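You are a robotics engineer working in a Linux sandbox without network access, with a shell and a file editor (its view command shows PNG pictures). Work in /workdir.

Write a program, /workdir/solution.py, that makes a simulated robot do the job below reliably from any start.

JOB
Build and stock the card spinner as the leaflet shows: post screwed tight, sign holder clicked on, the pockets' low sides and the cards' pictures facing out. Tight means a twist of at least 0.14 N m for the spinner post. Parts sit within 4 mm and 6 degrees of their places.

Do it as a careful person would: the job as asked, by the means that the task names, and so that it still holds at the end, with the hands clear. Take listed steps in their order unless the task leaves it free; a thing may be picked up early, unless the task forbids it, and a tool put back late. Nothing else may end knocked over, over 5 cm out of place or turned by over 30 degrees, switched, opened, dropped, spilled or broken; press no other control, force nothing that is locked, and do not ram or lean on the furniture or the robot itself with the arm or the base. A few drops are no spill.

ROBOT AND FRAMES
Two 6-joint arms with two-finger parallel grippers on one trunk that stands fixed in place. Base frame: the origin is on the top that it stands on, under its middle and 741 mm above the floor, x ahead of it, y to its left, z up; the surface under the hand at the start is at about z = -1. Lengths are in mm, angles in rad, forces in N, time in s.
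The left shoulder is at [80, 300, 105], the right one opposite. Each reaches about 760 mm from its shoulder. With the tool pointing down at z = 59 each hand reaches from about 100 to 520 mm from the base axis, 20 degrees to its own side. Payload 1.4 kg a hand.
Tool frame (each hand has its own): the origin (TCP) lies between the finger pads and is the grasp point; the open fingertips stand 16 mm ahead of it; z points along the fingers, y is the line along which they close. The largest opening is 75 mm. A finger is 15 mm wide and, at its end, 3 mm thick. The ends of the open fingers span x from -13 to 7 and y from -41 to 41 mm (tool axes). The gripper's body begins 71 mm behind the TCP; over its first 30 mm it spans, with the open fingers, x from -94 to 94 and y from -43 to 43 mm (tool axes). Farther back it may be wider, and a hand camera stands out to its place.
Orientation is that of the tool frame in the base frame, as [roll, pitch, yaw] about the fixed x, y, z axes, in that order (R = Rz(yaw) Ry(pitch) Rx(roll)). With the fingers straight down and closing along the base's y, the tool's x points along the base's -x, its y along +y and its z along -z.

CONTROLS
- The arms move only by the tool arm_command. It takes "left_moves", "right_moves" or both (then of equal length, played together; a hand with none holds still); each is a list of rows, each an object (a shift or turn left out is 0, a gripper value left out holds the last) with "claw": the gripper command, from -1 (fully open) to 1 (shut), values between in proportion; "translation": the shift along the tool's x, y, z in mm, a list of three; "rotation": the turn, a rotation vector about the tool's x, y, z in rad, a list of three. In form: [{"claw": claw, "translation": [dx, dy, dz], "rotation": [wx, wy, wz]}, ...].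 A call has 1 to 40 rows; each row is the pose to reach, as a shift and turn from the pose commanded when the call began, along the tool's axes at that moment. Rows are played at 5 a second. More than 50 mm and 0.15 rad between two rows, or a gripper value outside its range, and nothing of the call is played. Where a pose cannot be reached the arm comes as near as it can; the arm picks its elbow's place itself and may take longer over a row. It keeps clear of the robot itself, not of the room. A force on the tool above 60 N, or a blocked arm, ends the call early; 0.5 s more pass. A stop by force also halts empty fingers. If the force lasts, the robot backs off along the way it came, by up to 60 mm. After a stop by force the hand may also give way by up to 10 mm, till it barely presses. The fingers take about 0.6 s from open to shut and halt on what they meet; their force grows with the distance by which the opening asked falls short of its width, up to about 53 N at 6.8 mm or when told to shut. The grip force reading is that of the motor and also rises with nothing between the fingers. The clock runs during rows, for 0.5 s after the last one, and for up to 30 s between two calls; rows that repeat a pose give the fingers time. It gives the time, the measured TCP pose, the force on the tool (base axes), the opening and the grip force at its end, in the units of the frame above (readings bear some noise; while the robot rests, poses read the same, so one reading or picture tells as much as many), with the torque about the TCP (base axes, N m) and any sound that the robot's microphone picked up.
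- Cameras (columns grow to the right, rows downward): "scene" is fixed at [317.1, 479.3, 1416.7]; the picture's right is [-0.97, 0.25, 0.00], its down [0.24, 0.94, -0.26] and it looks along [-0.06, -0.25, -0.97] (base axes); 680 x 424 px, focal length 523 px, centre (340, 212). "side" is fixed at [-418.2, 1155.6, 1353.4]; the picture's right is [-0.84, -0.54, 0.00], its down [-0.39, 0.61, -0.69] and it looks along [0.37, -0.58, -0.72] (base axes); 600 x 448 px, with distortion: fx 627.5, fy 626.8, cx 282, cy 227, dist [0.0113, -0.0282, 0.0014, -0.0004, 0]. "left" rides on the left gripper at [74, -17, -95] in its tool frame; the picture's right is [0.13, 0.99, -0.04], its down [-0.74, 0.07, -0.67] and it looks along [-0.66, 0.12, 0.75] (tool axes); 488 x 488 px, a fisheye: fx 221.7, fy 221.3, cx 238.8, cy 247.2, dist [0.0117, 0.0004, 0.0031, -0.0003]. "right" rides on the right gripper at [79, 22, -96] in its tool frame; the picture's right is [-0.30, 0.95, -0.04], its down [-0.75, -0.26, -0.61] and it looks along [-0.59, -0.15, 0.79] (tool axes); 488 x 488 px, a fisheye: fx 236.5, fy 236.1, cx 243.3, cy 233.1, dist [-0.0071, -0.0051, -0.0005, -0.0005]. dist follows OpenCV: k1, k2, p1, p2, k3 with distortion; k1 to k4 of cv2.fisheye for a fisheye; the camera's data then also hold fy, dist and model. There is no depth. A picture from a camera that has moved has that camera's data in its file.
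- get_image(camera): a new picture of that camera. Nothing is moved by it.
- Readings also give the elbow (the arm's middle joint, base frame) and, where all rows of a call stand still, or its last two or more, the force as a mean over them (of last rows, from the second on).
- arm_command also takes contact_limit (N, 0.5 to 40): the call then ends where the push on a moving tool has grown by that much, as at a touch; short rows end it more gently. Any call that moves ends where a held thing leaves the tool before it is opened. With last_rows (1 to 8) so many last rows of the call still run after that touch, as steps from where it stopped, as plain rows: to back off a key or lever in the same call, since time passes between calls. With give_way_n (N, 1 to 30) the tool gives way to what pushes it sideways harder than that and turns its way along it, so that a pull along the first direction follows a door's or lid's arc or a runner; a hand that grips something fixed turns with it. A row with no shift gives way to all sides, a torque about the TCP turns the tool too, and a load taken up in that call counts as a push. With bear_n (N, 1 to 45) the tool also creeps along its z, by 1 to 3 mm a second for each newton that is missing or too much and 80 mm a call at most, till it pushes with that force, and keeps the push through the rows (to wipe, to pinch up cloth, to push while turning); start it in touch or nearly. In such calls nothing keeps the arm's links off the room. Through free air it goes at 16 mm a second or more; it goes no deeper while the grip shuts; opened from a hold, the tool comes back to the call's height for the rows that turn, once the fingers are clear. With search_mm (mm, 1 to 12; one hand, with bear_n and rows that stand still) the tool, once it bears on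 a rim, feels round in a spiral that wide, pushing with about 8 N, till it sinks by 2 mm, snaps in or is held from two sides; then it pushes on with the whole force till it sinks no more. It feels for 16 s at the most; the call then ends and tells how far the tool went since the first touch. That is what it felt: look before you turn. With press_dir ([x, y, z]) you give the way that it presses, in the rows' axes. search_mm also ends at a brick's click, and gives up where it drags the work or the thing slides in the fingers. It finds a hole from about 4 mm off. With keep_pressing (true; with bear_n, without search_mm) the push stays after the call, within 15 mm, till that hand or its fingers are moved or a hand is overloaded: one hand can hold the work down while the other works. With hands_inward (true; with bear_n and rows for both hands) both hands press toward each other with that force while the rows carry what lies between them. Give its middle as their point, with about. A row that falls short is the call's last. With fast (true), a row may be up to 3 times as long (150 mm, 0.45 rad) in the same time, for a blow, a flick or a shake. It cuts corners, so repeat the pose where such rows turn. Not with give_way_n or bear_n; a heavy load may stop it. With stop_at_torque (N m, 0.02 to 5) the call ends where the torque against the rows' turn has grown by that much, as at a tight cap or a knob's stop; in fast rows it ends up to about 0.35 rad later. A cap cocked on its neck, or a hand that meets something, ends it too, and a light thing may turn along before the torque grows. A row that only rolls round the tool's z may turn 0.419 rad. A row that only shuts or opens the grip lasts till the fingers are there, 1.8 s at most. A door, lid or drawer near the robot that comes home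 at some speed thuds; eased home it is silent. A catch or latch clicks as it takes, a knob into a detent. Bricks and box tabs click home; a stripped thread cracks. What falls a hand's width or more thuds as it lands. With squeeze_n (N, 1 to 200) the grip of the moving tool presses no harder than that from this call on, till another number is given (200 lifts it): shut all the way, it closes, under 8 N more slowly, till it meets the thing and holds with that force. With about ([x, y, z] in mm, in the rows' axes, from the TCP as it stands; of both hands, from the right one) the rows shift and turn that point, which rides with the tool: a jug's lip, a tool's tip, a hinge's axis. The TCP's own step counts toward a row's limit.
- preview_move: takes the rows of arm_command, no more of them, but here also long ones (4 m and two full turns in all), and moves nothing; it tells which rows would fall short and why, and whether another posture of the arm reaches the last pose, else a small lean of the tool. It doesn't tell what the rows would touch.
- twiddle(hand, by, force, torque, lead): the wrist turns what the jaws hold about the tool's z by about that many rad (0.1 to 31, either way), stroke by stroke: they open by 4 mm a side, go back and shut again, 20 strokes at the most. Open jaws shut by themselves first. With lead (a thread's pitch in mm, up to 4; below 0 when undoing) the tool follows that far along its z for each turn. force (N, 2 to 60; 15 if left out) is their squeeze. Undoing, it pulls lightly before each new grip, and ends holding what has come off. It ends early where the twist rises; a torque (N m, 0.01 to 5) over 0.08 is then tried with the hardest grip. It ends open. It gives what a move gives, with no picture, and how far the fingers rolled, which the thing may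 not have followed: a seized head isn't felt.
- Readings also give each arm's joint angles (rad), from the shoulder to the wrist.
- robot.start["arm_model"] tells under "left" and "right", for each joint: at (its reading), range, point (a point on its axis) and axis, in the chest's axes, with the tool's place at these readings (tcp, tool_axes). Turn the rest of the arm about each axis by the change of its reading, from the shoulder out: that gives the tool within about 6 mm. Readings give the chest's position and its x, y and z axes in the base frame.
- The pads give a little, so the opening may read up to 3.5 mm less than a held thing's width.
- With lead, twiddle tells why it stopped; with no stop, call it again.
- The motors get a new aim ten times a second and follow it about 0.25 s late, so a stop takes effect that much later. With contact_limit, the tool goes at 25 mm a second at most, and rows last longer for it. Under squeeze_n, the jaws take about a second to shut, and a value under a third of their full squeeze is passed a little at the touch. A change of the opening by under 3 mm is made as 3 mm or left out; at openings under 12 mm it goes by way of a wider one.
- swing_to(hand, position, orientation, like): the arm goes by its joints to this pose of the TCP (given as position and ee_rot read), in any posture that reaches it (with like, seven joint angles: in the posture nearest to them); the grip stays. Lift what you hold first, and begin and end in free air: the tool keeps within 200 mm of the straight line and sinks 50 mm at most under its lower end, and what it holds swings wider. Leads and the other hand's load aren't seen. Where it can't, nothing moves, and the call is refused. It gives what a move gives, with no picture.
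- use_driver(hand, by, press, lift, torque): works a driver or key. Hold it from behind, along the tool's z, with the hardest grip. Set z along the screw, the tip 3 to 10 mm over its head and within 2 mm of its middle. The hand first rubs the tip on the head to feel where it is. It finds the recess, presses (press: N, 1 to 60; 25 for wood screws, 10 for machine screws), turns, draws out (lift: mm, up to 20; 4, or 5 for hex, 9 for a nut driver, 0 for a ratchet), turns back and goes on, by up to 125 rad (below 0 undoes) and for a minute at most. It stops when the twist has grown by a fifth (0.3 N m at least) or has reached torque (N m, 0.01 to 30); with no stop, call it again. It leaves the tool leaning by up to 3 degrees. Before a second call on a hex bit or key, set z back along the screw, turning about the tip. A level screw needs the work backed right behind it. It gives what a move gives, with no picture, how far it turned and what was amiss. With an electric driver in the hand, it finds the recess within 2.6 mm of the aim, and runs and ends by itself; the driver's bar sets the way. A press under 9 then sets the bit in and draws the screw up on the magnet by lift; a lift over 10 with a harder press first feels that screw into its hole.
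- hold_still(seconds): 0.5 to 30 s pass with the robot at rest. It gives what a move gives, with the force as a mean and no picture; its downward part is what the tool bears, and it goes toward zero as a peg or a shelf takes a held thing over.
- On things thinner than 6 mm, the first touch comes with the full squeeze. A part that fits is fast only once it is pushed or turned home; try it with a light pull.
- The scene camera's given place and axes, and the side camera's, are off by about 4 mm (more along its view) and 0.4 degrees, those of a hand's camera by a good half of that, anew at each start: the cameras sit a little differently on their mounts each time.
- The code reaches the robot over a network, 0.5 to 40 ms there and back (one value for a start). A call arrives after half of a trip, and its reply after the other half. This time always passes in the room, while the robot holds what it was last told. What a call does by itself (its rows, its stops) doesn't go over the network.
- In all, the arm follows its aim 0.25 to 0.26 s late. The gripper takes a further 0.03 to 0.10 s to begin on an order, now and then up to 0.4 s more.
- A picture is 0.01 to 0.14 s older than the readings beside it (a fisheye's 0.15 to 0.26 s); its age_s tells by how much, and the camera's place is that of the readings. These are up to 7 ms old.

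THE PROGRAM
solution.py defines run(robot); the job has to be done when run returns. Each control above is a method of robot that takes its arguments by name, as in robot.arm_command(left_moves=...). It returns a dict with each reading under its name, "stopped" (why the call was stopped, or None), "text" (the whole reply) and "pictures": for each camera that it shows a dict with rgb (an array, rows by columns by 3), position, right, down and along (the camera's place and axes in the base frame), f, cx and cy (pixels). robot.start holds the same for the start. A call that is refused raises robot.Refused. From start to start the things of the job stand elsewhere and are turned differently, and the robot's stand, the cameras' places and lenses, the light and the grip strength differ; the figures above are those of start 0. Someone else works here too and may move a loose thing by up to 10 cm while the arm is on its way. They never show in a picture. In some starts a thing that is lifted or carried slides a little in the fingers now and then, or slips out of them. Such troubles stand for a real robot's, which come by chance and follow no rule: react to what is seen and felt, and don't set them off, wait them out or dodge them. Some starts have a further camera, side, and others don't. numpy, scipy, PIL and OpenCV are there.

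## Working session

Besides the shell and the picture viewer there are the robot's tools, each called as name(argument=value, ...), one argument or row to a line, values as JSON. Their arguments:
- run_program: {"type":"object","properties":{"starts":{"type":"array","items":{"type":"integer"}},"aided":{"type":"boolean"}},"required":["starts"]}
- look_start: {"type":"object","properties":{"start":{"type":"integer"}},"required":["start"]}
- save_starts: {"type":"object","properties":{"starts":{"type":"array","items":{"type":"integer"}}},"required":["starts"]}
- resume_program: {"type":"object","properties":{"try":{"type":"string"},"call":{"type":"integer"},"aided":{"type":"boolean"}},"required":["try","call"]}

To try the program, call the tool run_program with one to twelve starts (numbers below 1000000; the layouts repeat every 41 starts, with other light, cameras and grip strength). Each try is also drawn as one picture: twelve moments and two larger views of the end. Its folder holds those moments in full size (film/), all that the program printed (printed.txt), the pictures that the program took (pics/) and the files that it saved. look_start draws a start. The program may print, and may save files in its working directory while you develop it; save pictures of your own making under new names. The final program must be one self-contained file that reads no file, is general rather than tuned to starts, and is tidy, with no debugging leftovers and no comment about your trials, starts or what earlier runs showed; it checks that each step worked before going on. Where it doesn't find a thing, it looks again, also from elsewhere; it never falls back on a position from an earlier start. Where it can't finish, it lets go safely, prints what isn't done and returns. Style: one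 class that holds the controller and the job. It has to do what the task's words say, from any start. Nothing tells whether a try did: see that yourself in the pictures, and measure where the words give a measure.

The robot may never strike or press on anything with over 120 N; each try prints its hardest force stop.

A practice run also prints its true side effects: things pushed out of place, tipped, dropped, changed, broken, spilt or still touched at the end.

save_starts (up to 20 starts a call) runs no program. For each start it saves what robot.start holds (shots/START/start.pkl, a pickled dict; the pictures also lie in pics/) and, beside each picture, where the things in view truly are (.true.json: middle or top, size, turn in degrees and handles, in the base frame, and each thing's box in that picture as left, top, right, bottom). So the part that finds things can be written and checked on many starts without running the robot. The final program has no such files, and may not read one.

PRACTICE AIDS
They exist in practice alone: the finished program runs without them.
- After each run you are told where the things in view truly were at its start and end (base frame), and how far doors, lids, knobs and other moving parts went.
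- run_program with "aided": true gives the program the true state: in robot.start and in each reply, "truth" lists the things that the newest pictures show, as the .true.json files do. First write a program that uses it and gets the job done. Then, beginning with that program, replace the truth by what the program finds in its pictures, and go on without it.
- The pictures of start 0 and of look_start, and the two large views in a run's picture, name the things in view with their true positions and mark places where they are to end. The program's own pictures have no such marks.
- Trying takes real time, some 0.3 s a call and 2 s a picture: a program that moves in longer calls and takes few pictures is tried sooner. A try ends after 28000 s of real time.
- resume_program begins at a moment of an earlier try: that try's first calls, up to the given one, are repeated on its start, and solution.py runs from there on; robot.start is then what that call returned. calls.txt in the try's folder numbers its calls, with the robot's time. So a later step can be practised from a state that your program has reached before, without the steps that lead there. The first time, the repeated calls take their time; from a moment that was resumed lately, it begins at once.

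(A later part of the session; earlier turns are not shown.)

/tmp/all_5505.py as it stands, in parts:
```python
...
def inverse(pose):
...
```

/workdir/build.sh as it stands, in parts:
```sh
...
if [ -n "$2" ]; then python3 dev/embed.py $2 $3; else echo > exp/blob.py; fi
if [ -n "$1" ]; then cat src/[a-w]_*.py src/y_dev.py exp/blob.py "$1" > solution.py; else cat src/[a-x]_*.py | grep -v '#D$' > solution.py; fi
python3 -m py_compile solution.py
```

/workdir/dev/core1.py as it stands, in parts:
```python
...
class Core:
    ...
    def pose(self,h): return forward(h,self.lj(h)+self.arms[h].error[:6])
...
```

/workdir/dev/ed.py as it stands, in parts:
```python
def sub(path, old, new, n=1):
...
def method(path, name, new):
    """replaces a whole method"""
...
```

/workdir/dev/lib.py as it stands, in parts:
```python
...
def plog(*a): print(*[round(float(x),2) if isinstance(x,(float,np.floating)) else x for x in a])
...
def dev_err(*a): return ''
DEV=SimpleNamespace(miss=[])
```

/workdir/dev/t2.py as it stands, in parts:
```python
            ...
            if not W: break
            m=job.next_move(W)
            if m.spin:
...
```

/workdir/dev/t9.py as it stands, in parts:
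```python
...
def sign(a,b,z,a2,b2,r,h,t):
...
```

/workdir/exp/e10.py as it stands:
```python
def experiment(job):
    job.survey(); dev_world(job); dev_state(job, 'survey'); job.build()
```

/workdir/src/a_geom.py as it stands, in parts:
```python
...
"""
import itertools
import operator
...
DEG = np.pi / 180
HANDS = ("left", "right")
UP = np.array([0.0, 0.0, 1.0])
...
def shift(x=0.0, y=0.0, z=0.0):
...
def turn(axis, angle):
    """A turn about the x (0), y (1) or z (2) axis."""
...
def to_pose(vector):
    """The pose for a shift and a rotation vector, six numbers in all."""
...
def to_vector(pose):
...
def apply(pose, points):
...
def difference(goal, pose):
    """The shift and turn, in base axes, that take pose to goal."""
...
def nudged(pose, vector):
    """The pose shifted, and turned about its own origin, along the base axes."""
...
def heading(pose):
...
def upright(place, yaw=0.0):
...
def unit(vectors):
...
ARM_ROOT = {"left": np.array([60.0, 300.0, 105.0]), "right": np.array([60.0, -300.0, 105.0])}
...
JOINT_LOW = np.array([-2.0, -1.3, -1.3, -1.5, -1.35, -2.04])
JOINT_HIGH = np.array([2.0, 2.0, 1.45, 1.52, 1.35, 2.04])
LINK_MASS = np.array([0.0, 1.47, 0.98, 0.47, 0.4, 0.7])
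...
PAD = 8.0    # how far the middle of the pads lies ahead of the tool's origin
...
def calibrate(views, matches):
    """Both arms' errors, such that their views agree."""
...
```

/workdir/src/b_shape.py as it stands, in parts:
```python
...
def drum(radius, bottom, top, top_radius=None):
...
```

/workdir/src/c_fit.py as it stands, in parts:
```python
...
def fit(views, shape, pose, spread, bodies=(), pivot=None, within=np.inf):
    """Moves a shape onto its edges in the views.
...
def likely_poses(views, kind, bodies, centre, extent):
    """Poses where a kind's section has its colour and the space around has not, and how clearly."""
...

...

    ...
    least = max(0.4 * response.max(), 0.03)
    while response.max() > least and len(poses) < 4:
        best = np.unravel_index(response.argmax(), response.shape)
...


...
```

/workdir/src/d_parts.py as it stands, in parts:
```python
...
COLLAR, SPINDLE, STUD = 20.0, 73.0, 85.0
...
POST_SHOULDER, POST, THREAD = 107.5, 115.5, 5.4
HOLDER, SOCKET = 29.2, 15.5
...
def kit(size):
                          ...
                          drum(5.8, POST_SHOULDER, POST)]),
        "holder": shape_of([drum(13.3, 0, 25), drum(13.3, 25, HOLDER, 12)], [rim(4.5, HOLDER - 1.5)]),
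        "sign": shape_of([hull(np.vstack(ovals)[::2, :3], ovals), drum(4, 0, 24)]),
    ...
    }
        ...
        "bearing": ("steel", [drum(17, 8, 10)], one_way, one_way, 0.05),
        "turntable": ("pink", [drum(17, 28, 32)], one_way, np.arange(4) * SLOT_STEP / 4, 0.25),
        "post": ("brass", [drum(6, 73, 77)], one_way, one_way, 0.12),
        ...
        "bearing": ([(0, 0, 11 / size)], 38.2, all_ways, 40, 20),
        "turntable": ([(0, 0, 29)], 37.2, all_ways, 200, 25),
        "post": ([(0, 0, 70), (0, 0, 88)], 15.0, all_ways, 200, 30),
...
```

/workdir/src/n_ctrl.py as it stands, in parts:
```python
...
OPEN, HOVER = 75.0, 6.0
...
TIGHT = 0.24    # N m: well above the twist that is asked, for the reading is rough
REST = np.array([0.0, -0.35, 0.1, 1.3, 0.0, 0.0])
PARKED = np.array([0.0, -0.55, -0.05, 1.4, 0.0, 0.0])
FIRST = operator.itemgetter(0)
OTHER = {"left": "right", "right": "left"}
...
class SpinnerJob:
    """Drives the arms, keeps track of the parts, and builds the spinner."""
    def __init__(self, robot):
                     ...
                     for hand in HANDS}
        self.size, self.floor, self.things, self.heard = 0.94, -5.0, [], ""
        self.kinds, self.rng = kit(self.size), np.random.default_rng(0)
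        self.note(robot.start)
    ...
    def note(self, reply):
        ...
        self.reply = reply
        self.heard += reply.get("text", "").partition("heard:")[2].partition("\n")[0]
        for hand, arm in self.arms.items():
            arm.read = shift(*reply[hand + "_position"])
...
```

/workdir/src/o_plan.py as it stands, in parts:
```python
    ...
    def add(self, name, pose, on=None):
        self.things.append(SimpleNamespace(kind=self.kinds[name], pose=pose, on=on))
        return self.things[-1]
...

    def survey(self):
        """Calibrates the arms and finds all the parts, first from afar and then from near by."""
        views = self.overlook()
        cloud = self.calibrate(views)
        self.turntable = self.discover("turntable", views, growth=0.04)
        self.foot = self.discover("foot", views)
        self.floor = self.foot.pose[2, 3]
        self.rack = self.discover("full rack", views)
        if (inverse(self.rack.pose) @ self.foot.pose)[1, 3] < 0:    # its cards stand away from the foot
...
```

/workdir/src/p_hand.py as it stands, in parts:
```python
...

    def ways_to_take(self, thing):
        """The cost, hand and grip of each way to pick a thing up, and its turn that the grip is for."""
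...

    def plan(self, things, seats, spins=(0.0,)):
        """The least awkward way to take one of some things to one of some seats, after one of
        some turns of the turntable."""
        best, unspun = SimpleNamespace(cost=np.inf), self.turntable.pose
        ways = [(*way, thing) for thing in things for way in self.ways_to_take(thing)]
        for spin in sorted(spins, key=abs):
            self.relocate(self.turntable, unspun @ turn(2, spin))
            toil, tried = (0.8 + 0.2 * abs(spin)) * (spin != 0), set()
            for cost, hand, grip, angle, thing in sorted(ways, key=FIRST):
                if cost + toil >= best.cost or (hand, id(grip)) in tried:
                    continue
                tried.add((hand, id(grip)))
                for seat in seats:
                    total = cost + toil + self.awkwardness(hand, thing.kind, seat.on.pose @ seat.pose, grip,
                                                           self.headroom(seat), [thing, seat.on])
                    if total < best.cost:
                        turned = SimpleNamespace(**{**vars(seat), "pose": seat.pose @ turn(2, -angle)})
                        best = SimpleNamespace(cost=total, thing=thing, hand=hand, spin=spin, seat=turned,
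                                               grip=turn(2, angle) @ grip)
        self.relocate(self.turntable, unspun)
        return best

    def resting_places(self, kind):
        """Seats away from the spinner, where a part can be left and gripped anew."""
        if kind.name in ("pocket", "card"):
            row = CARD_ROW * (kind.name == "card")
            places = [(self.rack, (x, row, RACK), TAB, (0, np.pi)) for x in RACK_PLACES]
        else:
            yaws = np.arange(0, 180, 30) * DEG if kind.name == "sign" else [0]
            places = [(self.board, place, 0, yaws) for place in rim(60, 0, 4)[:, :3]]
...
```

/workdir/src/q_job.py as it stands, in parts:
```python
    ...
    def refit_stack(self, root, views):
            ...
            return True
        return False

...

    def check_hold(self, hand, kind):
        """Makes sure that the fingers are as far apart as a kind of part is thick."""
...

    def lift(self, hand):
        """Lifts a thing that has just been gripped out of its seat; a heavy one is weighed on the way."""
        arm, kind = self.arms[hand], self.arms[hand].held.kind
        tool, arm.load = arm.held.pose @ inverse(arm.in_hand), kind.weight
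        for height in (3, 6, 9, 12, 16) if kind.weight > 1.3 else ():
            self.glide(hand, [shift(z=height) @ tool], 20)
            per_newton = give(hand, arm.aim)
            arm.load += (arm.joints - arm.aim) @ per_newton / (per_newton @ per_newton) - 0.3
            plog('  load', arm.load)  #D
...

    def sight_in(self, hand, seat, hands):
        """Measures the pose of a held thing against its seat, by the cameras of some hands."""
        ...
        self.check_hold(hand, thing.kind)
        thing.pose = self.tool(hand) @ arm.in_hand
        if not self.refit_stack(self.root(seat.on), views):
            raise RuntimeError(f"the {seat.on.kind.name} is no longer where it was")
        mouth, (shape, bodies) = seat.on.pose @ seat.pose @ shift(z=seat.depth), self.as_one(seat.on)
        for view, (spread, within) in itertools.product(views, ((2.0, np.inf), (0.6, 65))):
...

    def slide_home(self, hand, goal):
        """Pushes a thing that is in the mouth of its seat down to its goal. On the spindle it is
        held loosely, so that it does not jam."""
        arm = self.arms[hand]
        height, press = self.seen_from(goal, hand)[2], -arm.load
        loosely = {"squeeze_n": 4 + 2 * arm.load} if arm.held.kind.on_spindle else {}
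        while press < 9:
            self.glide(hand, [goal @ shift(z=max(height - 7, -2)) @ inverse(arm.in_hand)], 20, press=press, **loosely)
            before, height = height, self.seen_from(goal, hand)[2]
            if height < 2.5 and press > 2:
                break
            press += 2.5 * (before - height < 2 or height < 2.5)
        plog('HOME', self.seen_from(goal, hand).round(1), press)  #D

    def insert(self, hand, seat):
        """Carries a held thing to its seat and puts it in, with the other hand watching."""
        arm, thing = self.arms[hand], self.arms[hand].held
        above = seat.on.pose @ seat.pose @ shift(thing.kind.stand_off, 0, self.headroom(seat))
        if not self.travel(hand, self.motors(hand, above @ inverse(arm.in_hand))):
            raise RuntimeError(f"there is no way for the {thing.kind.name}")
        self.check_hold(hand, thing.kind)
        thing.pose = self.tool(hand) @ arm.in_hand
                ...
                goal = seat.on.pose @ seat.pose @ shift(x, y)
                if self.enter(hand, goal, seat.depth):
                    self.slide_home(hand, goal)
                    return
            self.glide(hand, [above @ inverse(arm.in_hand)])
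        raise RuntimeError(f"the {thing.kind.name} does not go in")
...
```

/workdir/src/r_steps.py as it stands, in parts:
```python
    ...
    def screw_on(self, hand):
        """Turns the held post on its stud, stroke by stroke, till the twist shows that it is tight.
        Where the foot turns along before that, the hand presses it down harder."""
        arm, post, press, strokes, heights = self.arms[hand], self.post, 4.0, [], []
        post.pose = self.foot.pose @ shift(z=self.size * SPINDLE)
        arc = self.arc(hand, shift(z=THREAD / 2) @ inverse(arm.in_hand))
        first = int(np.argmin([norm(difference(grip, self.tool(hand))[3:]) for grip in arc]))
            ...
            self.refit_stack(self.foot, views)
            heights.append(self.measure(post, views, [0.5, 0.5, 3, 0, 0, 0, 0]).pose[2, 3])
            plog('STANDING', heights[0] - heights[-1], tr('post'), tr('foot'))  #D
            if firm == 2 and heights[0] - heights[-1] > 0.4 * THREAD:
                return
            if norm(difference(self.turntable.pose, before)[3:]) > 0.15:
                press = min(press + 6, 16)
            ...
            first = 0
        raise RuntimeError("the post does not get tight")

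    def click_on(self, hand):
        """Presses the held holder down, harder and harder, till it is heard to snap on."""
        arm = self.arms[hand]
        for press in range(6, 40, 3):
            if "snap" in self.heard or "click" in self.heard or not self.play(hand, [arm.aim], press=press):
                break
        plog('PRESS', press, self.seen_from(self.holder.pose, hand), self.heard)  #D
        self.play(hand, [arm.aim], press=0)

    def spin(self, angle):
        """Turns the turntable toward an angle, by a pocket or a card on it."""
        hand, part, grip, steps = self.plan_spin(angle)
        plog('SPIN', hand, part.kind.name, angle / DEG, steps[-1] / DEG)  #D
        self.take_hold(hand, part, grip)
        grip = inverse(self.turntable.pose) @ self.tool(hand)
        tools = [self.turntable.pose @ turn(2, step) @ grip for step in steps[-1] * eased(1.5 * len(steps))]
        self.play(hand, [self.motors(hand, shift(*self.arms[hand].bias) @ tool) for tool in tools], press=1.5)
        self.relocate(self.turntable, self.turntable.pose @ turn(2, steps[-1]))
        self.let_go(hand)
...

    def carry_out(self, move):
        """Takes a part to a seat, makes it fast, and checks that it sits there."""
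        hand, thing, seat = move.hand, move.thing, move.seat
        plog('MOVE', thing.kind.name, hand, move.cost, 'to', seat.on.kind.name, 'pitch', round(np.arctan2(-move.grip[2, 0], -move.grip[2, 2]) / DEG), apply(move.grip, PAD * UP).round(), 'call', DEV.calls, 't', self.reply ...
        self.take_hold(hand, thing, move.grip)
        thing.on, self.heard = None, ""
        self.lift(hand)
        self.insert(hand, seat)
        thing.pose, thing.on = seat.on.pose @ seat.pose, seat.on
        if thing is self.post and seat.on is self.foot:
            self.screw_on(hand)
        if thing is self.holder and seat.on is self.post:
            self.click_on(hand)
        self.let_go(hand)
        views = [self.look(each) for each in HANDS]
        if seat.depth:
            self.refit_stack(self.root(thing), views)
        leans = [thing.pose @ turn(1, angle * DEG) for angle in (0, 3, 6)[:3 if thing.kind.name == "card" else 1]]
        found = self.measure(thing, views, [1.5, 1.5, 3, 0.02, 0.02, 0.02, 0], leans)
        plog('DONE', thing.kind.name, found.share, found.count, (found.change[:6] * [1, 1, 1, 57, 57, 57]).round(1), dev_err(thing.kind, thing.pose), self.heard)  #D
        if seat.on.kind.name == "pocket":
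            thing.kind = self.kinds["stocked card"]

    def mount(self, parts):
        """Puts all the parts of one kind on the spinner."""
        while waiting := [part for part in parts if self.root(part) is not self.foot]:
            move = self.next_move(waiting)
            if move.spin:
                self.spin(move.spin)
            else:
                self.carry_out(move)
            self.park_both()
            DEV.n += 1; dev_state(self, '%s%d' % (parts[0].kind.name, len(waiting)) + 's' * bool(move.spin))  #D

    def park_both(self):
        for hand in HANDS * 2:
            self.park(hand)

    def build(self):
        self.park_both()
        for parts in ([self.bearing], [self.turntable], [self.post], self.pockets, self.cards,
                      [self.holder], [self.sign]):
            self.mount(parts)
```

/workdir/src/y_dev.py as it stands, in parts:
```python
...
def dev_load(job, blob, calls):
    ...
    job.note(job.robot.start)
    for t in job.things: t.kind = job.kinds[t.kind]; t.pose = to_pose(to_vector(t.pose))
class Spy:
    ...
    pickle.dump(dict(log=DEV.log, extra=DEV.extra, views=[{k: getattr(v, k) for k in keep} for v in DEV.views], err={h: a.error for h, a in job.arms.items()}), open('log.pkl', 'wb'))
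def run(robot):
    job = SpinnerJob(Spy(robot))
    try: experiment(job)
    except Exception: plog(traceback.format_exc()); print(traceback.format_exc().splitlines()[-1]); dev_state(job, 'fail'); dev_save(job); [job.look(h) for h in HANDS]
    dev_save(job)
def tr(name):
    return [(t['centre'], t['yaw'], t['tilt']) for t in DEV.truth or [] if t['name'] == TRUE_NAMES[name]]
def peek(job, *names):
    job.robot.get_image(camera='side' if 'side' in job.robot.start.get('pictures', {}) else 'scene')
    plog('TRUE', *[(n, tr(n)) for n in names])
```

View /workdir/dev/v.png

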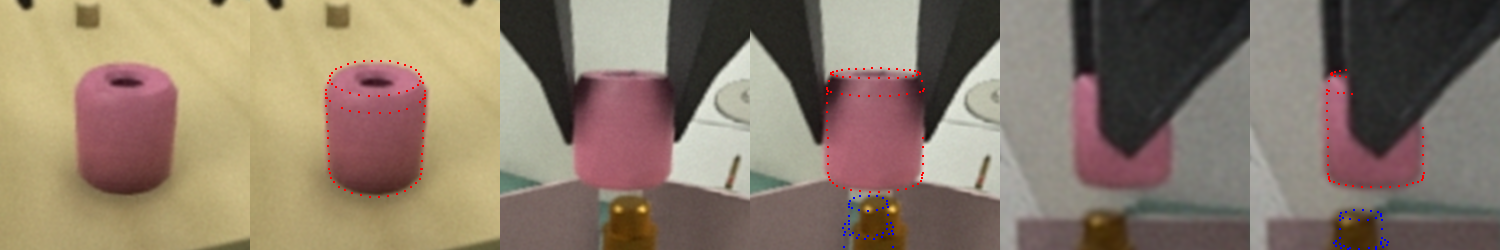

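```bash
cd /workdir && cp -r src /tmp/src_028 && cat > /tmp/e.py <<'E'
import sys; sys.path.insert(0,'/workdir/dev')
from ed import *
sub('a_geom.py','[2.0, 2.0, 1.45, 1.52','[2.0, 2.0, 1.1, 1.52')
sub('d_parts.py','SLOT_STEP / 4, 0.25)','SLOT_STEP / 4, 0.29)')
sub('d_parts.py','"turntable": ([(0, 0, 29)]','"turntable": ([(0, 0, 27.5)]')
sub('d_parts.py','[drum(13.3, 0, 25), drum(13.3, 25, HOLDER, 12)]','[drum(13.3, 0.3, HOLDER - 0.3, 12.9)]')
sub('o_plan.py','''        cloud = self.calibrate(views)
        self.resize(self.measure(self.turntable, views, [3, 3, 3, 0, 0, 0.02, 0.01]).growth)
        for thing in self.things:
            thing.pose = self.measure(thing, views, [3, 3, 3, 0, 0, 0.02, 0]).pose
''','''        cloud = self.calibrate(views)
        self.resize(self.measure(self.turntable, views, [3, 3, 3, 0.01, 0.01, 0.02, 0.01]).growth)
        cloud = apply(self.level(views), cloud)
''')
sub('o_plan.py','''    def survey(self):''','''    def level(self, views):
        """Rights the frame that the arms are calibrated in, till the turntable and the foot lie level
        in it, and measures the things afresh. Gives that turn."""
        for thing in self.things:
            thing.pose = self.measure(thing, views, [3, 3, 3, 0.02, 0.02, 0.02, 0]).pose
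        up = unit((2 * self.turntable.pose + self.foot.pose)[:3, 2])
        righting = nudged(self.foot.pose, np.r_[0, 0, 0, np.cross(up, UP)]) @ inverse(self.foot.pose)
        plog('LEVEL', *[thing.pose[:2, 2] / DEG for thing in self.things])  #D
        for arm in self.arms.values():
            arm.error.root = righting @ arm.error.root
        for view in views:
            self.situate(view)
        for thing in self.things:
            thing.pose = upright((righting @ thing.pose)[:3, 3], heading(thing.pose))
            thing.pose = self.measure(thing, views, [1.5, 1.5, 1.5, 0, 0, 0.01, 0]).pose
        return righting

    def survey(self):''')
open('/workdir/src/o_plan.py','a').write('''
    def trace(self, thing, views, centre, extent):
        """The fit of a thing, with all that it is joined to, where it was or else around a place."""
        (shape, bodies), kind = self.as_one(thing), thing.kind
        turns = np.arange(0, 360, 18) * DEG if thing is self.turntable and thing.on else kind.turns
        poses = [pose @ turn(2, angle) for pose, _ in likely_poses(views, kind, bodies, centre, extent)
                 for angle in turns]
        leaning = 0.05 * (thing is self.turntable and not thing.on)
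        spread = np.array([4, 4, 4, leaning, leaning, 0.08 * (len(kind.yaws) * len(turns) > 1), 0])
        found = [fit(views, shape, pose, spread, bodies) for pose in [thing.pose] + poses]
        plog('TRACE', kind.name, np.array([each.share for each in found]))  #D
        found = max(found, key=lambda each: each.share + 0.04 * (each is found[0]))
        return fit(views, shape, found.pose, spread / 2, bodies)

    def find_again(self, root):
        """Looks at a standing thing from several sides, and seeks it if it is not where it was."""
        parts = [part for part in self.stack(root) if part.kind.colour]
        mark = self.turntable if self.turntable.on is root else parts[0]
        place, floor, views = mark.pose[:3, 3], self.floor, []
        for centre, extent in ((place, (130, 130)), (np.r_[300, 0, floor + 4], (330, 820))):
            self.floor += 70    # it may stand anywhere
            for hand in HANDS:
                if not self.arms[hand].held:
                    count = 3 if hand == self.nearer_hand(place) else 1
                    views += self.views_around(hand, place + 40 * UP, count, 190 + extent[0] / 2)
                    self.park(hand)
                views.append(self.look(hand))
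            self.floor = floor
            found = self.trace(mark, views, centre, extent)
            plog('FOUND', mark.kind.name, found.share, found.count, (difference(found.pose, mark.pose) * [1, 1, 1, 57, 57, 57]).round(1), dev_err(mark.kind, found.pose, [t for v in views for t in v.truth or []]))  #D
            if found.share > 0.3:
                self.relocate(root, found.pose @ inverse(mark.pose) @ root.pose)
                return
        raise RuntimeError(f"the {root.kind.name} is lost or has fallen over")
''')
sub('c_fit.py','len(poses) < 4','len(poses) < 5')

method('p_hand.py','ways_to_take','''
    def way_to_take(self, thing, hand, grip):
        """The cost of picking a thing up with a hand and grip, and its turn that the grip is for."""
        kind = thing.kind
        strain, angle = min((self.awkwardness(hand, kind, thing.pose @ turn(2, angle), grip, kind.rise, [thing]), angle)
                            for angle in kind.alike)
        return strain + 2.5 * (1 + grip[2, 2]) + (apply(grip, PAD * UP)[1] / 30) ** 2, angle
''')
method('p_hand.py','plan','''
    def plan(self, things, seats, spins=(0.0,)):
        """The least awkward way to take one of some things to one of some seats, after one of
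        some turns of the turntable."""
        best, unspun = SimpleNamespace(cost=np.inf), self.turntable.pose
        self.relocate(self.turntable, shift(z=-1000 * (len(spins) > 1)) @ unspun)    # as if spun out of the way
        ways = [(self.way_to_take(thing, hand, grip)[0], thing, hand, grip)
                for thing in things for grip in thing.kind.grips for hand in HANDS]
        for spin in sorted(spins, key=abs):
            self.relocate(self.turntable, unspun @ turn(2, spin))
            toil, placings = (0.8 + 0.2 * abs(spin)) * (spin != 0), {}
            for least, thing, hand, grip in sorted(ways, key=FIRST):
                if least + toil >= best.cost:
                    break
                if (hand, id(grip)) not in placings:
                    placings[hand, id(grip)] = self.way_to_place(thing, hand, grip, seats)
                placing, seat = placings[hand, id(grip)]
                if least + toil + placing < best.cost:
                    taking, angle = self.way_to_take(thing, hand, grip)
                    if taking + toil + placing < best.cost:
                        seat = SimpleNamespace(**{**vars(seat), "pose": seat.pose @ turn(2, -angle)})
                        best = SimpleNamespace(cost=taking + toil + placing, thing=thing, hand=hand, spin=spin,
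                                               seat=seat, grip=turn(2, angle) @ grip)
        self.relocate(self.turntable, unspun)
        return best
''')
sub('p_hand.py','''    def plan(self, things''','''    def way_to_place(self, thing, hand, grip, seats):
        """The cost and the seat, of some, to which a hand takes a thing most easily in a grip."""
        return min(((self.awkwardness(hand, thing.kind, seat.on.pose @ seat.pose, grip, self.headroom(seat),
                                      [thing, seat.on]), seat) for seat in seats), key=FIRST, default=(np.inf, None))

    def plan(self, things''')
method('p_hand.py','next_move','''
    def plan_held(self, hand, seats):
        """The way for a thing that is already in a hand: to one of some seats, or else to a resting place."""
        thing, grip = self.arms[hand].held, inverse(self.arms[hand].in_hand)
        cost, seat = self.way_to_place(thing, hand, grip, seats)
        if cost == np.inf:
            cost, seat = self.way_to_place(thing, hand, grip, self.resting_places(thing.kind))
        return SimpleNamespace(cost=cost, thing=thing, hand=hand, spin=0.0, seat=seat, grip=grip)

    def next_move(self, waiting):
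        """The plan for the next of some parts of one kind: to its seat, or to a better place."""
        seats = self.seats(waiting[0].kind)
        for hand in HANDS:
            if self.arms[hand].held:
                return self.plan_held(hand, seats)
        spinning = waiting[0].kind.name in ("pocket", "card") and len(self.stack(self.turntable)) > 1
        spins = np.arange(-168, 181, 12) * DEG if spinning else [0.0]
        move = self.plan(waiting, seats, spins)
        if move.cost > 5:
            cost, relay = min((self.plan_relay(thing, seats, spins) for thing in waiting), key=FIRST)
            move = relay if cost + 1 < move.cost else move
        return move
''')
sub('p_hand.py','yaws = np.arange(0, 180, 30) * DEG if kind.name == "sign" else [0]','yaws = np.arange(0, 180, 30) * DEG if kind.name == "sign" else np.arange(0, 360, 90) * DEG')

method('q_job.py','check_hold','''
    def holds(self, hand, kind):
        """Whether the fingers are as far apart as a kind of part is thick."""
        return max(kind.thickness - 4, 1) < self.arms[hand].gap < kind.thickness + 2.5

    def check_hold(self, hand, kind):
        if not self.holds(hand, kind):
            raise RuntimeError(f"the {kind.name} is not between the fingers")
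''')
method('q_job.py','lift','''
    def lift(self, hand):
        """Lifts a thing that has just been gripped out of its seat."""
        arm, thing = self.arms[hand], self.arms[hand].held
        thing.on, arm.load = None, thing.kind.weight
        self.glide(hand, [shift(z=thing.kind.rise) @ thing.pose @ inverse(arm.in_hand)], 30)
        self.check_hold(hand, thing.kind)
''')
method('q_job.py','sight_in','''
    def anchor(self, seat, views):
        """Makes views agree on where a seat is, and takes its place as the first of them shows it."""
        root, eye = self.root(seat.on), views[0].pose
        if not self.refit_stack(root, views):
            raise RuntimeError(f"the {root.kind.name} is no longer where it was")
        mouth, (shape, bodies) = seat.on.pose @ seat.pose @ shift(z=seat.depth), self.as_one(seat.on)
        sway = 0.6 + (mouth[2, 3] - root.pose[2, 3] > 150)
        for view, (spread, within) in itertools.product(views, ((2.0, np.inf), (sway, 65))):
            seen = fit([view], shape, seat.on.pose, [spread] * 3 + [0] * 4, bodies, mouth, within)
            plog('  anchor', view.hand, seen.share, seen.count, difference(seat.on.pose, seen.pose)[:3].round(1))  #D
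            view.pose = shift(*difference(seat.on.pose, seen.pose)[:3]) @ view.pose
        back = eye @ inverse(views[0].pose)
        self.relocate(root, back @ root.pose)
        for view in views:
            view.pose = back @ view.pose
        plog('stack own', dev_err(seat.on.kind, seat.on.pose), 'anchor')  #D

    def sight_in(self, hand, seat, hands):
        """Measures the pose of a held thing against its seat, by the cameras of some hands. It may
        have slid and turned in the fingers."""
        arm = self.arms[hand]
        thing, views = arm.held, [self.look(each) for each in hands]
        self.check_hold(hand, thing.kind)
        thing.pose, pads = self.tool(hand) @ arm.in_hand, self.tool(hand) @ shift(z=PAD)
        self.anchor(seat, views)
        if seat.on.kind.name == "pocket":
            seat.on.pose = self.measure(seat.on, views, [0.5, 0.5, 0, 0, 0, 0.015, 0]).pose
        spread = [1.5, 1.0, 1.5, 0.006, 0.025, 0.006 + 0.03 * (thing is self.turntable), 0]
        found = self.measure(thing, views, spread, pivot=pads)
        slides = [shift(z=-drop) @ pads @ turn(1, angle * DEG) @ inverse(pads) @ thing.pose
                  for drop in range(-5, 21, 5) for angle in range(-16, 17, 8)]
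        slid = self.measure(thing, views, spread, slides, pads)
        found = slid if slid.share > 1.08 * found.share else found
        if found.share < 0.2:
            raise RuntimeError(f"the {thing.kind.name} cannot be made out in the fingers")
        thing.pose, arm.in_hand = found.pose, inverse(self.tool(hand)) @ found.pose
''')
method('q_job.py','slide_home','''
    def slide_home(self, hand, goal):
        """Pushes a thing that is in the mouth of its seat down to its goal; tells whether it got there.
        On the spindle it is held loosely, and rocked where it jams."""
        arm = self.arms[hand]
        height, press, on_spindle = self.seen_from(goal, hand)[2], -arm.load, arm.held.kind.on_spindle
        loosely = {"squeeze_n": 4 + 2 * arm.load} if on_spindle else {}
        while press < 9:
            self.glide(hand, [goal @ shift(z=max(height - 7, -2)) @ inverse(arm.in_hand)], 20, press=press, **loosely)
            before, height = height, self.seen_from(goal, hand)[2]
            if height < 2.5 and press > 2:
                break
            if on_spindle and before - height < 2 and height > 4 and press > 0:
                rocks = [turn(2, yaw) @ turn(1, 5 * DEG) @ turn(2, -yaw) for yaw in np.arange(7) * np.pi / 3]
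                tools = [goal @ shift(z=height - 1) @ rock @ inverse(arm.in_hand) for rock in rocks + [np.eye(4)]]
                self.glide(hand, tools, squeeze_n=arm.held.kind.squeeze)
                plog('ROCK', height, self.seen_from(goal, hand))  #D
            press += 2.5 * (before - height < 2 or height < 2.5)
        plog('HOME', self.seen_from(goal, hand).round(1), press)  #D
        return height < 3 + 2 * (arm.held is self.holder)
''')
sub('q_job.py','''                if self.enter(hand, goal, seat.depth):
                    self.slide_home(hand, goal)
                    return
''','''                if self.enter(hand, goal, seat.depth) and (self.slide_home(hand, goal) or thing.kind.on_spindle):
                    return
                self.check_hold(hand, thing.kind)
''')
open('/workdir/src/q_job.py','a').write('''
    def is_seated(self, hand, thing, seat):
        """Whether a thing that was let go is all the way down in its seat. If it stands higher, its
        pose is set right; if it is not there at all, that is an error."""
        views = [self.look(each) for each in (hand, OTHER[hand])]
        if seat.depth:
            self.anchor(seat, views)
        spread, leans = [1.5, 1.5, 2, 0.02, 0.02, 0.02, 0], (0, 3, 6) if thing.kind.name == "card" else [0]
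        found = self.measure(thing, views, spread, [thing.pose @ turn(1, angle * DEG) for angle in leans])
        raised = self.measure(thing, views, spread, [thing.pose @ shift(z=height) @ turn(1, angle * DEG)
                                                     for height in np.arange(5, seat.depth + 6, 5) for angle in leans])
        found = raised if raised.share > 1.15 * found.share and raised.count > 0.7 * found.count else found
        height = found.pose[2, 3] - thing.pose[2, 3]
        plog('DONE', thing.kind.name, found.share, found.count, raised.share, (to_vector(inverse(thing.pose) @ found.pose) * [1, 1, 1, 57, 57, 57]).round(1), dev_err(thing.kind, thing.pose), self.heard)  #D
        if found.share < 0.2:
            thing.on = None
            raise RuntimeError(f"the {thing.kind.name} is not in its seat")
        if height > 4:
            thing.pose = found.pose
        return height <= 4
''')

sub('r_steps.py','''        Where the foot turns along before that, the hand presses it down harder."""''','''        Where the foot turns along before that, the hand presses it down harder. Tells whether it got tight."""''')
sub('r_steps.py','''> 0.4 * THREAD:
                return
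''','''> 0.4 * THREAD:
                return True
''')
sub('r_steps.py','''        raise RuntimeError("the post does not get tight")''','''        return False''')
method('r_steps.py','click_on','''
    def click_on(self, hand):
        """Presses the held holder down, harder and harder; tells whether it was heard to snap on."""
        arm = self.arms[hand]
        for press in range(6, 40, 3):
            if self.heard & CLICKS or not self.play(hand, [arm.aim], press=press):
                break
        plog('PRESS', press, self.seen_from(self.holder.pose, hand), self.heard)  #D
        self.play(hand, [arm.aim], press=0)
        return bool(self.heard & CLICKS)

    def make_fast(self, hand):
        """Screws or clicks a held part on, if it has to be; tells whether it is fast."""
        thing = self.arms[hand].held
        if thing is self.post and thing.on is self.foot:
            return self.screw_on(hand)
        return thing.on is not self.post or self.click_on(hand)
''')
sub('n_ctrl.py','0.94, -5.0, [], ""','0.94, -5.0, [], set()')
sub('n_ctrl.py','''self.heard += reply.get("text", "").partition("heard:")[2].partition("\\n")[0]''','''self.heard |= {sound for sound in CLICKS if sound in reply.get("text", "").partition("heard:")[2]}''')
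sub('n_ctrl.py','''REST = np''','''CLICKS = {"snap", "click"}
MISHAPS = 4    # how many are put right in one step of the job before it is given up
REST = np''')
method('r_steps.py','carry_out','''
    def carry_out(self, move):
        """Takes a part to a seat, makes it fast, and checks that it sits there."""
        hand, thing, seat, fast = move.hand, move.thing, move.seat, False
        plog('MOVE', thing.kind.name, hand, move.cost, 'to', seat.on.kind.name, 'pitch', round(np.arctan2(-move.grip[2, 0], -move.grip[2, 2]) / DEG), apply(move.grip, PAD * UP).round(), 'call', DEV.calls, 't', self.reply['time_s'])  #D
        if not self.arms[hand].held:
            self.take_hold(hand, thing, move.grip)
            self.lift(hand)
        self.heard.clear()
        self.insert(hand, seat)
        for attempt in range(3):
            if attempt:
                self.take_hold(hand, thing, inverse(self.arms[hand].in_hand))
                self.slide_home(hand, seat.on.pose @ seat.pose)
            thing.pose, thing.on = seat.on.pose @ seat.pose, seat.on
            if thing is self.post and seat.on is self.foot:
                thing.pose = thing.pose @ shift(z=-self.size * THREAD)
            fast = fast or self.make_fast(hand)
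            self.let_go(hand)
            if self.is_seated(hand, thing, seat) and fast:
                break
        else:
            self.faults.append(f"the {thing.kind.name} is not home in its seat")
        if seat.on.kind.name == "pocket":
            thing.kind = self.kinds["stocked card"]

    def recover(self, thing):
        """After a mishap, takes the arms clear and finds the spinner and a part afresh."""
        for hand, arm in self.arms.items():
            if arm.held and arm.held.on:
                self.let_go(hand)
            elif not (arm.held and self.holds(hand, arm.held.kind)):
                arm.held, arm.load = None, 0.0
                self.move_fingers(hand, min(arm.gap + 14, OPEN))
        self.park_both()
        self.find_again(self.foot)
        if self.root(thing) is not self.foot and not any(arm.held for arm in self.arms.values()):
            self.find_again(thing if thing.on is self.board else self.root(thing))
''')
sub('r_steps.py','''        post.pose = self.foot.pose @ shift(z=self.size * SPINDLE)
''','')
method('r_steps.py','mount','''
    def mount(self, parts):
        """Puts all the parts of one kind on the spinner."""
        mishaps = 0
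        while waiting := [part for part in parts if self.root(part) is not self.foot]:
            move = self.next_move(waiting)
            if move.cost == np.inf:
                raise RuntimeError(f"no hand can take the {waiting[0].kind.name} to its place")
            try:
                if move.spin:
                    self.spin(move.spin)
                else:
                    self.carry_out(move)
            except RuntimeError as mishap:
                plog('MISHAP', mishap, 'call', DEV.calls); dev_state(self, 'mishap%d' % DEV.calls)  #D
                mishaps += 1
                if mishaps > MISHAPS:
                    raise
                print(f"Looking again: {mishap}.")
                self.recover(move.thing)
            self.park_both()
            DEV.n += 1; dev_state(self, '%s%d' % (parts[0].kind.name.split()[-1], len(waiting)) + 's' * bool(move.spin))  #D
''')
method('r_steps.py','park_both','''
    def park_both(self):
        for hand in HANDS * 2:
            if not self.arms[hand].held:
                self.park(hand)
''')
sub('n_ctrl.py','''        self.kinds, self.rng =''','''        self.faults = []
        self.kinds, self.rng =''')
E
python3 /tmp/e.py && ./build.sh exp/e10.py && sed -n '/def screw_on/,/def click_on/p' src/r_steps.py | head -14; cat dev/world.py | head -40
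```

```text
    def screw_on(self, hand):
        """Turns the held post on its stud, stroke by stroke, till the twist shows that it is tight.
        Where the foot turns along before that, the hand presses it down harder. Tells whether it got tight."""
        arm, post, press, strokes, heights = self.arms[hand], self.post, 4.0, [], []
        arc = self.arc(hand, shift(z=THREAD / 2) @ inverse(arm.in_hand))
        first = int(np.argmin([norm(difference(grip, self.tool(hand))[3:]) for grip in arc]))
        for _ in range(450 // len(arc)):
            tools = [shift(*post.pose[:3, 3]) @ grip for grip in arc]
            aims = [self.motors(hand, shift(*arm.bias) @ tool) for tool in tools]
            friction = np.median(strokes[1:], 0) if strokes[1:] else np.full(len(arc), np.inf)
            twists, firm = np.zeros(len(arc)), 0
            for end in range(first // 3 * 3 + 3, len(arc), 3):
                self.play(hand, aims[max(first, end - 2):end + 1], press=press)
                twists[end] = self.reply[hand + "_torque"][2]
from lib import *
from truth import things,start
NAMES={'spinner foot':'foot','thrust bearing':'bearing','spinner turntable':'turntable','spinner post':'post','sign holder':'holder','oval sign':'sign','card pocket':'pocket','sleeved greeting':'card'}
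def trueworld(s):
    job=SpinnerJob(SimpleNamespace(start=start(s)));T=things(s)
    if s+41<60:
        T2=things(s+41);dz=np.median([a['centre'][2]-b['centre'][2] for a in T for b in T2 if a['name']==b['name'] and a['name'] in NAMES])
        for t in T2:
            if t['name'] in NAMES and not any(u['name']==t['name'] and (norm(np.subtract(u['centre'],t['centre'])[:2])<25 or t['name'] not in('card pocket','sleeved greeting')) for u in T): t['centre'][2]+=dz;T.append(t)
    c=[t for t in T if t['name']=='sleeved greeting'];tt=[t for t in T if t['name']=='spinner turntable']
    size=max(c[0]['size'])/120.5*1.01 if c else max(tt[0]['size'])/201
    job.resize(size/job.size-1);job.pockets=[];job.cards=[]
    for t in T:
        n=NAMES.get(t['name'])
        if not n: continue
        k=job.kinds[n];pose=upright(t['centre'],(t['yaw']-90)*DEG)@turn(1,-4*DEG*(n=='card'))@shift(*-k.shape.middle);th=job.add(n,pose)
        if n in('pocket','card'): getattr(job,n+'s').append(th)
        else: setattr(job,n,th)
    for h in HANDS: job.arms[h].mount=inverse(job.arms[h].read)@camera_pose(job.reply['pictures'][h]);job.arms[h].aim=job.arms[h].joints=PARKED
    if not hasattr(job,'foot'): job.foot=job.add('foot',upright(pickle.load(open('/workdir/dev/feet.pkl','rb'))[s]))
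    job.floor=job.foot.pose[2,3];job.rack=SimpleNamespace(pose=job.cards[0].pose@turn(2,np.pi));job.mark_bounds(np.array([[3000,0,100.]]))
    return job
def fullworld(s):
    job=trueworld(s);z=job.size
    if not all(hasattr(job,n) for n in('bearing','turntable','post','holder','sign')) or len(job.cards)<5: return None
    R=upright(np.mean([c.pose[:3,3] for c in job.cards],0),heading(job.cards[0].pose)+np.pi)@shift(0,-z*CARD_ROW,-z*RACK)
    if len(job.pockets)==5: R[:2,3]=np.mean([c.pose[:2,3] for c in job.pockets],0)
    job.rack=job.add('rack',R)
    for t in job.cards+job.pockets: t.on=job.rack
    for h in HANDS: job.arms[h].aim=job.berth(h)
    job.board=SimpleNamespace(pose=job.turntable.pose,kind=SimpleNamespace(name='board'))
    return job
```

```bash
cd /workdir && cat > /tmp/e.py <<'E'
import sys; sys.path.insert(0,'/workdir/dev')
from ed import *
method('o_plan.py','find_again','''
    def find_again(self, root):
        """Looks at a standing thing from several sides; if it is not there, seeks it all over the top."""
        mark = self.turntable if self.turntable.on is root else max(self.stack(root), key=lambda part: bool(part.kind.colour))
        floor, views = self.floor, []
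        for centre, extent in ((mark.pose[:3, 3], (130, 130)), (np.r_[300, 0, floor + 4], (330, 820))):
            self.floor += 70    # it may stand anywhere
            for hand in HANDS:
                place = centre + [0, np.sign(ARM_ROOT[hand][1]) * (extent[1] - extent[0]) / 2, 40]
                if not self.arms[hand].held:
                    views += self.views_around(hand, place, 3 if hand == self.nearer_hand(place) else 1, 190 + extent[0] / 2)
                    self.park(hand)
                views.append(self.look(hand))
            self.floor = floor
            found = self.trace(mark, views, centre, extent)
            plog('FOUND', mark.kind.name, found.share, found.count, (difference(found.pose, mark.pose) * [1, 1, 1, 57, 57, 57]).round(1), dev_err(mark.kind, found.pose, [t for v in views for t in v.truth or []]))  #D
            if found.share > 0.3:
                self.relocate(root, found.pose @ inverse(mark.pose) @ root.pose)
                return
        raise RuntimeError(f"the {root.kind.name} is lost or has fallen over")
''')
sub('o_plan.py','pose=pose, on=on))','pose=pose, on=on, home=False))')
sub('r_steps.py','''            if self.is_seated(hand, thing, seat) and fast:
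                break
        else:
            self.faults.append(f"the {thing.kind.name} is not home in its seat")
        if seat.on.kind.name == "pocket":
''','''            if self.is_seated(hand, thing, seat) and fast:
                thing.home = self.root(thing) is self.foot
                break
        if not seat.depth:
            thing.on = None
        if seat.on.kind.name == "pocket":
''')
sub('r_steps.py','thing if thing.on is self.board else self.root(thing)','self.root(thing)')
sub('n_ctrl.py','''        self.faults = []
''','')
sub('r_steps.py','''            heights.append(self.measure(post, views, [0.5, 0.5, 3, 0, 0, 0, 0]).pose[2, 3])
            plog('STANDING', heights[0] - heights[-1],''','''            heights.append(self.measure(post, views, [0.5, 0.5, 3, 0, 0, 0, 0]).pose[2, 3] - seated)
            plog('STANDING', heights[-1], heights[0] - heights[-1],''')
sub('r_steps.py','''if firm == 2 and heights[0] - heights[-1] > 0.4 * THREAD:''','''if firm == 2 and heights[-1] < max(heights[0], 0.8 * THREAD) - 0.4 * THREAD:''')
sub('r_steps.py','''        arc = self.arc(hand, shift(z=THREAD / 2) @ inverse(arm.in_hand))''','''        seated, arc = post.pose[2, 3], self.arc(hand, shift(z=THREAD / 2) @ inverse(arm.in_hand))''')
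method('r_steps.py','build','''
    def steps(self):
        """The leaflet's steps, each with its parts."""
        return {"the bearing on the foot": [self.bearing], "the turntable on the bearing": [self.turntable],
                "the post screwed tight": [self.post], "the pockets in their slots": self.pockets,
                "the cards in the pockets": self.cards, "the holder clicked on": [self.holder],
                "the sign in its holder": [self.sign]}

    def give_up(self):
        """Sets down what a hand still holds, and takes the arms clear."""
        for hand, arm in self.arms.items():
            if arm.held and not arm.held.on and self.holds(hand, arm.held.kind):
                move = self.plan_held(hand, [])
                with contextlib.suppress(RuntimeError):
                    if move.cost < np.inf:
                        self.insert(hand, move.seat)
                pose = self.tool(hand) @ arm.in_hand
                with contextlib.suppress(RuntimeError):
                    self.enter(hand, shift(z=self.floor - pose[2, 3]) @ pose, 0.0, pose[2, 3] - self.floor)
            if arm.held:
                self.let_go(hand)
        self.park_both()

    def build(self):
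        """Goes through the steps, and tells what is not done at the end."""
        try:
            self.park_both()
            for parts in self.steps().values():
                self.mount(parts)
                if not all(part.home for part in parts):
                    raise RuntimeError("a part does not go home")
        except (RuntimeError, self.robot.Refused) as trouble:
            plog(traceback.format_exc()); dev_state(self, 'fail')  #D
            print(f"Stopping: {trouble}.")
            with contextlib.suppress(RuntimeError, self.robot.Refused):
                self.give_up()
        undone = [step for step, parts in self.steps().items() if not all(part.home for part in parts)]
        print(f"Not done: {', '.join(undone)}." if undone else "The spinner is built and stocked.")
''')
sub('a_geom.py','import itertools','import contextlib\nimport itertools')
sub('r_steps.py','''                pose = self.tool(hand) @ arm.in_hand
                with contextlib.suppress(RuntimeError):
                    self.enter(hand, shift(z=self.floor - pose[2, 3]) @ pose, 0.0, pose[2, 3] - self.floor)
''','''                pose = self.tool(hand) @ arm.in_hand
                with contextlib.suppress(RuntimeError):
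                    self.slide_home(hand, shift(z=self.floor - pose[2, 3]) @ pose)    # till it rests on something
''')
open('/workdir/src/x_run.py','w').write('''

def run(robot):
    job = SpinnerJob(robot)
    try:
        job.survey()
    except (RuntimeError, robot.Refused) as trouble:
        print(f"Nothing is done: {trouble}.")
        return
    job.build()
''')
sub('y_dev.py',"t.pose = to_pose(to_vector(t.pose))","t.pose = to_pose(to_vector(t.pose)); t.home = getattr(t, 'home', job.root(t) is job.foot)")
E
python3 /tmp/e.py && ./build.sh exp/e10.py && cd dev && sed -i "s/m=job.next_move(W)/m=job.next_move(W)\n            if m.cost==np.inf: raise RuntimeError('STUCK')/" t2.py && export OMP_NUM_THREADS=1 OPENBLAS_NUM_THREADS=1 && (timeout 560 python3 t2.py 0 > /tmp/p0.txt 2>&1 & timeout 560 python3 t2.py 1 > /tmp/p1.txt 2>&1; wait); sort -n /tmp/p0.txt /tmp/p1.txt
```

```text
 0 93 l0|l0|l0|l0l1l1(96)l1(96)l1|l2l3(84)l3r4(84)r4|l1|l2| 22
 1 93 l0|l0|l1|l0l1(-48)l1(-60)l2(-96)l3|l3l3(36)r3(72)r3(72)r2|l1|STUCK 28
 2 93 l0|l0|l1|l0l1(-36)l1(-72)l1(-72)l1|l2l3r3(84)r3(72)r3|l1|l2| 23
 3 93 l1|l0|l0|l0l1l1(-72)l1(-72)l1|l2l3(48)l3(96)l3r3|l1|l1| 23
 4 99 l1|l1|l1|r1l2r2(48)r1(144)r1|r3(-36)r2l3(119/132)r3(84)r2|l1|l1| 28
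 5 99 r1|l1|r1|r1r1(-120)r0r1(-144)r0|r3l4(120)r3(108)r3(60)r2|r1|l3| 25
 6 90 l0|l0|l0|l0l0l1(-48)l0(-72)l0|l1l1(48)l1(72)l1(60)l1|l1|l1| 23
 7 93 l1|l0|l0|l0l0l1(-84)l1(-72)l1|l2l3r3(144)l1r3|l1|l1| 21
 8 90 l0|l0|l0|l1l1l1l1(60)l1|l1l1(48)l1(72)l2(60)l1|l0|l1| 21
 9 93 l0|l0|l1|l0l1l1l2(120)l2|l2r2(96)r2(72)r2(72)r2|l1|l1| 25
10 99 r0|l1|r1|r0r0r1r1(-156/-168)r1|r1(60)r1(72)r2(72)r2(60)r3|l1|l2| 28
11 93 l1|l0|l0|l0l1l1l2l3|l2l3(84)l3(48)l2(72)l2|l1|l1>boardl1| 24
12 90 l0|l0|l0|l1l1l1(-36)l0(-60)l2|l1l1(36)l1(72)l1(72)l1|l0|l1| 22
13 93 l0|l0|l0|l0l0l1(48)l1(84)l1|l2l2(48)r3(120)l2r2|l1|l1| 24
14 93 l1|l0|l0|l0l1l1(-84)l1(-84)l2|l2r3l3(96)r2(72)r2|l1|l1| 24
15 09 r0|r0|r0|r0r0r1(12)r1(-60)r1|r1r1(-84)r0(-72)r1(-36)r0|r0|r1| 17
16 93 l0|l0|l0|l0l0l1l2(108)l1|l1(-72)l2(-60)l2(-72)l3(-48)l3|l1|l2>rackl1| 27
17 09 r0|r0|r0|r0r0r0r1(-36)r0|r1r1(-96)r0(-72)r0(-48)r0|r0|r1| 18
18 93 l0|l0|l0|l1l1l1l2(120)l1|l2l3r3(96)r2(120)l2|l1|l1| 23
19 99 r0|l1|r1|r0r1r1r1(-144)r0|r1(24)r1r2(72)r1r2|r1|r2| 22
20 93 l0|l0|l0|l0l1(-36)l1r2l3|r2l2(96)r2(72)r2(72)r1|l1|l1>boardl1| 29
21 90 l0|l0|l0|l0l1l1(108)l1(72)l1|l2l2(-96)l2(-72)l2(-72)l1|l1|l2| 24
22 99 l1|l1|r1|r0r1r1(-132)r1r1|r3r3(48)r3r4r1>rack(84)r2|r1|l2| 32
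23 93 l0|l0|l1|l0l1(-84)l1(-72)l1(-72)l2|l2r3l3(108)r2(60)r2|l1|l1| 26
24 99 l0|l0|l0|l1l1l1l1(84)l1|l2r2l3(-108)l2(-72)l2|l1|l1| 24
25 99 r0|l1|r1|r0r0r1r1(132)r0|r1(36)r1(60)r1(84)r2(60)r2|r1|r2| 27
26 99 l1|l1|l1|r0r1r1(-156)r0r1|r2l2(-60)r2(-72)r3(-72)r2|l1|l3| 26
27 99 l1|l0|l1|r1l1r2r2(-156)r2|r3l2(-48)r3r2>rackl2r2>rack(84)r2|l1|l1| 57
28 99 r0|l1|r1|r0r1r1(-120)r1r2|r2(-60)r2(-72)r2(-72)r2(-48)r3|r1|l2>boardr2| 32
29 99 r0|r1|r1|r0r0r1r2(-156)r1|r1(60)r1(72)r2(72)r2(72)r3|r1|l2| 26
30 93 l0|l0|l0|l0l0(-36)l1(-72)l1(-72)l1|l2l2r3(-108)l2(-72)l1|l0|l1>boardl1| 29
31 90 l0|l0|l0|l0l0(-48)l0(-72)l0(-72)l1|l1l2(60)l1(72)l1(60)l1|l1|l0>boardl1| 27
32 90 l0|l0|l0|l0l0l0(-84)l0(-72)l1|l1l2(84)l1(72)l1(60)l1|l1|l1| 23
33 90 l0|l0|l0|l0l1(-36)l0(-72)l1(-72)l1|l1l2(48)l1(96)l2(36)l1|l1|l1| 25
34 99 l1|l1|l1|l1r1l2r2(-72)r1|r3(48)r3(72)r3(72)r3(72)r2|l1|l1| 29
35 99 r1|l1|r1|r1r1r1(-144/-156)r1r2|r2(-60)r2(-72)r2(-72)r3(-60)r3|r1|l2| 27
36 90 l0|l0|l0|l0l1(12)l0(-60)l0r5>rack(-60)l0|l1(36)l0(72)l0(72)l0(72)l0|l0|l0>boardl1| 30
37 99 r0|l1|r1|r0r1r1r1r2|r1(48)r1(72)r1(72)r1(72)r2|r1|l2| 27
38 93 l1|l0|l0|l0l0l1(-48)l1(-72)l1|l1l2(48)l2(84)l2(72)l2|l1|l1| 27
39 99 l1|l0|l1|l1r1r1l2(-96)r1|l3r3l3(112/168)r2(120)l2|l1|l1>boardl1| 30
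```

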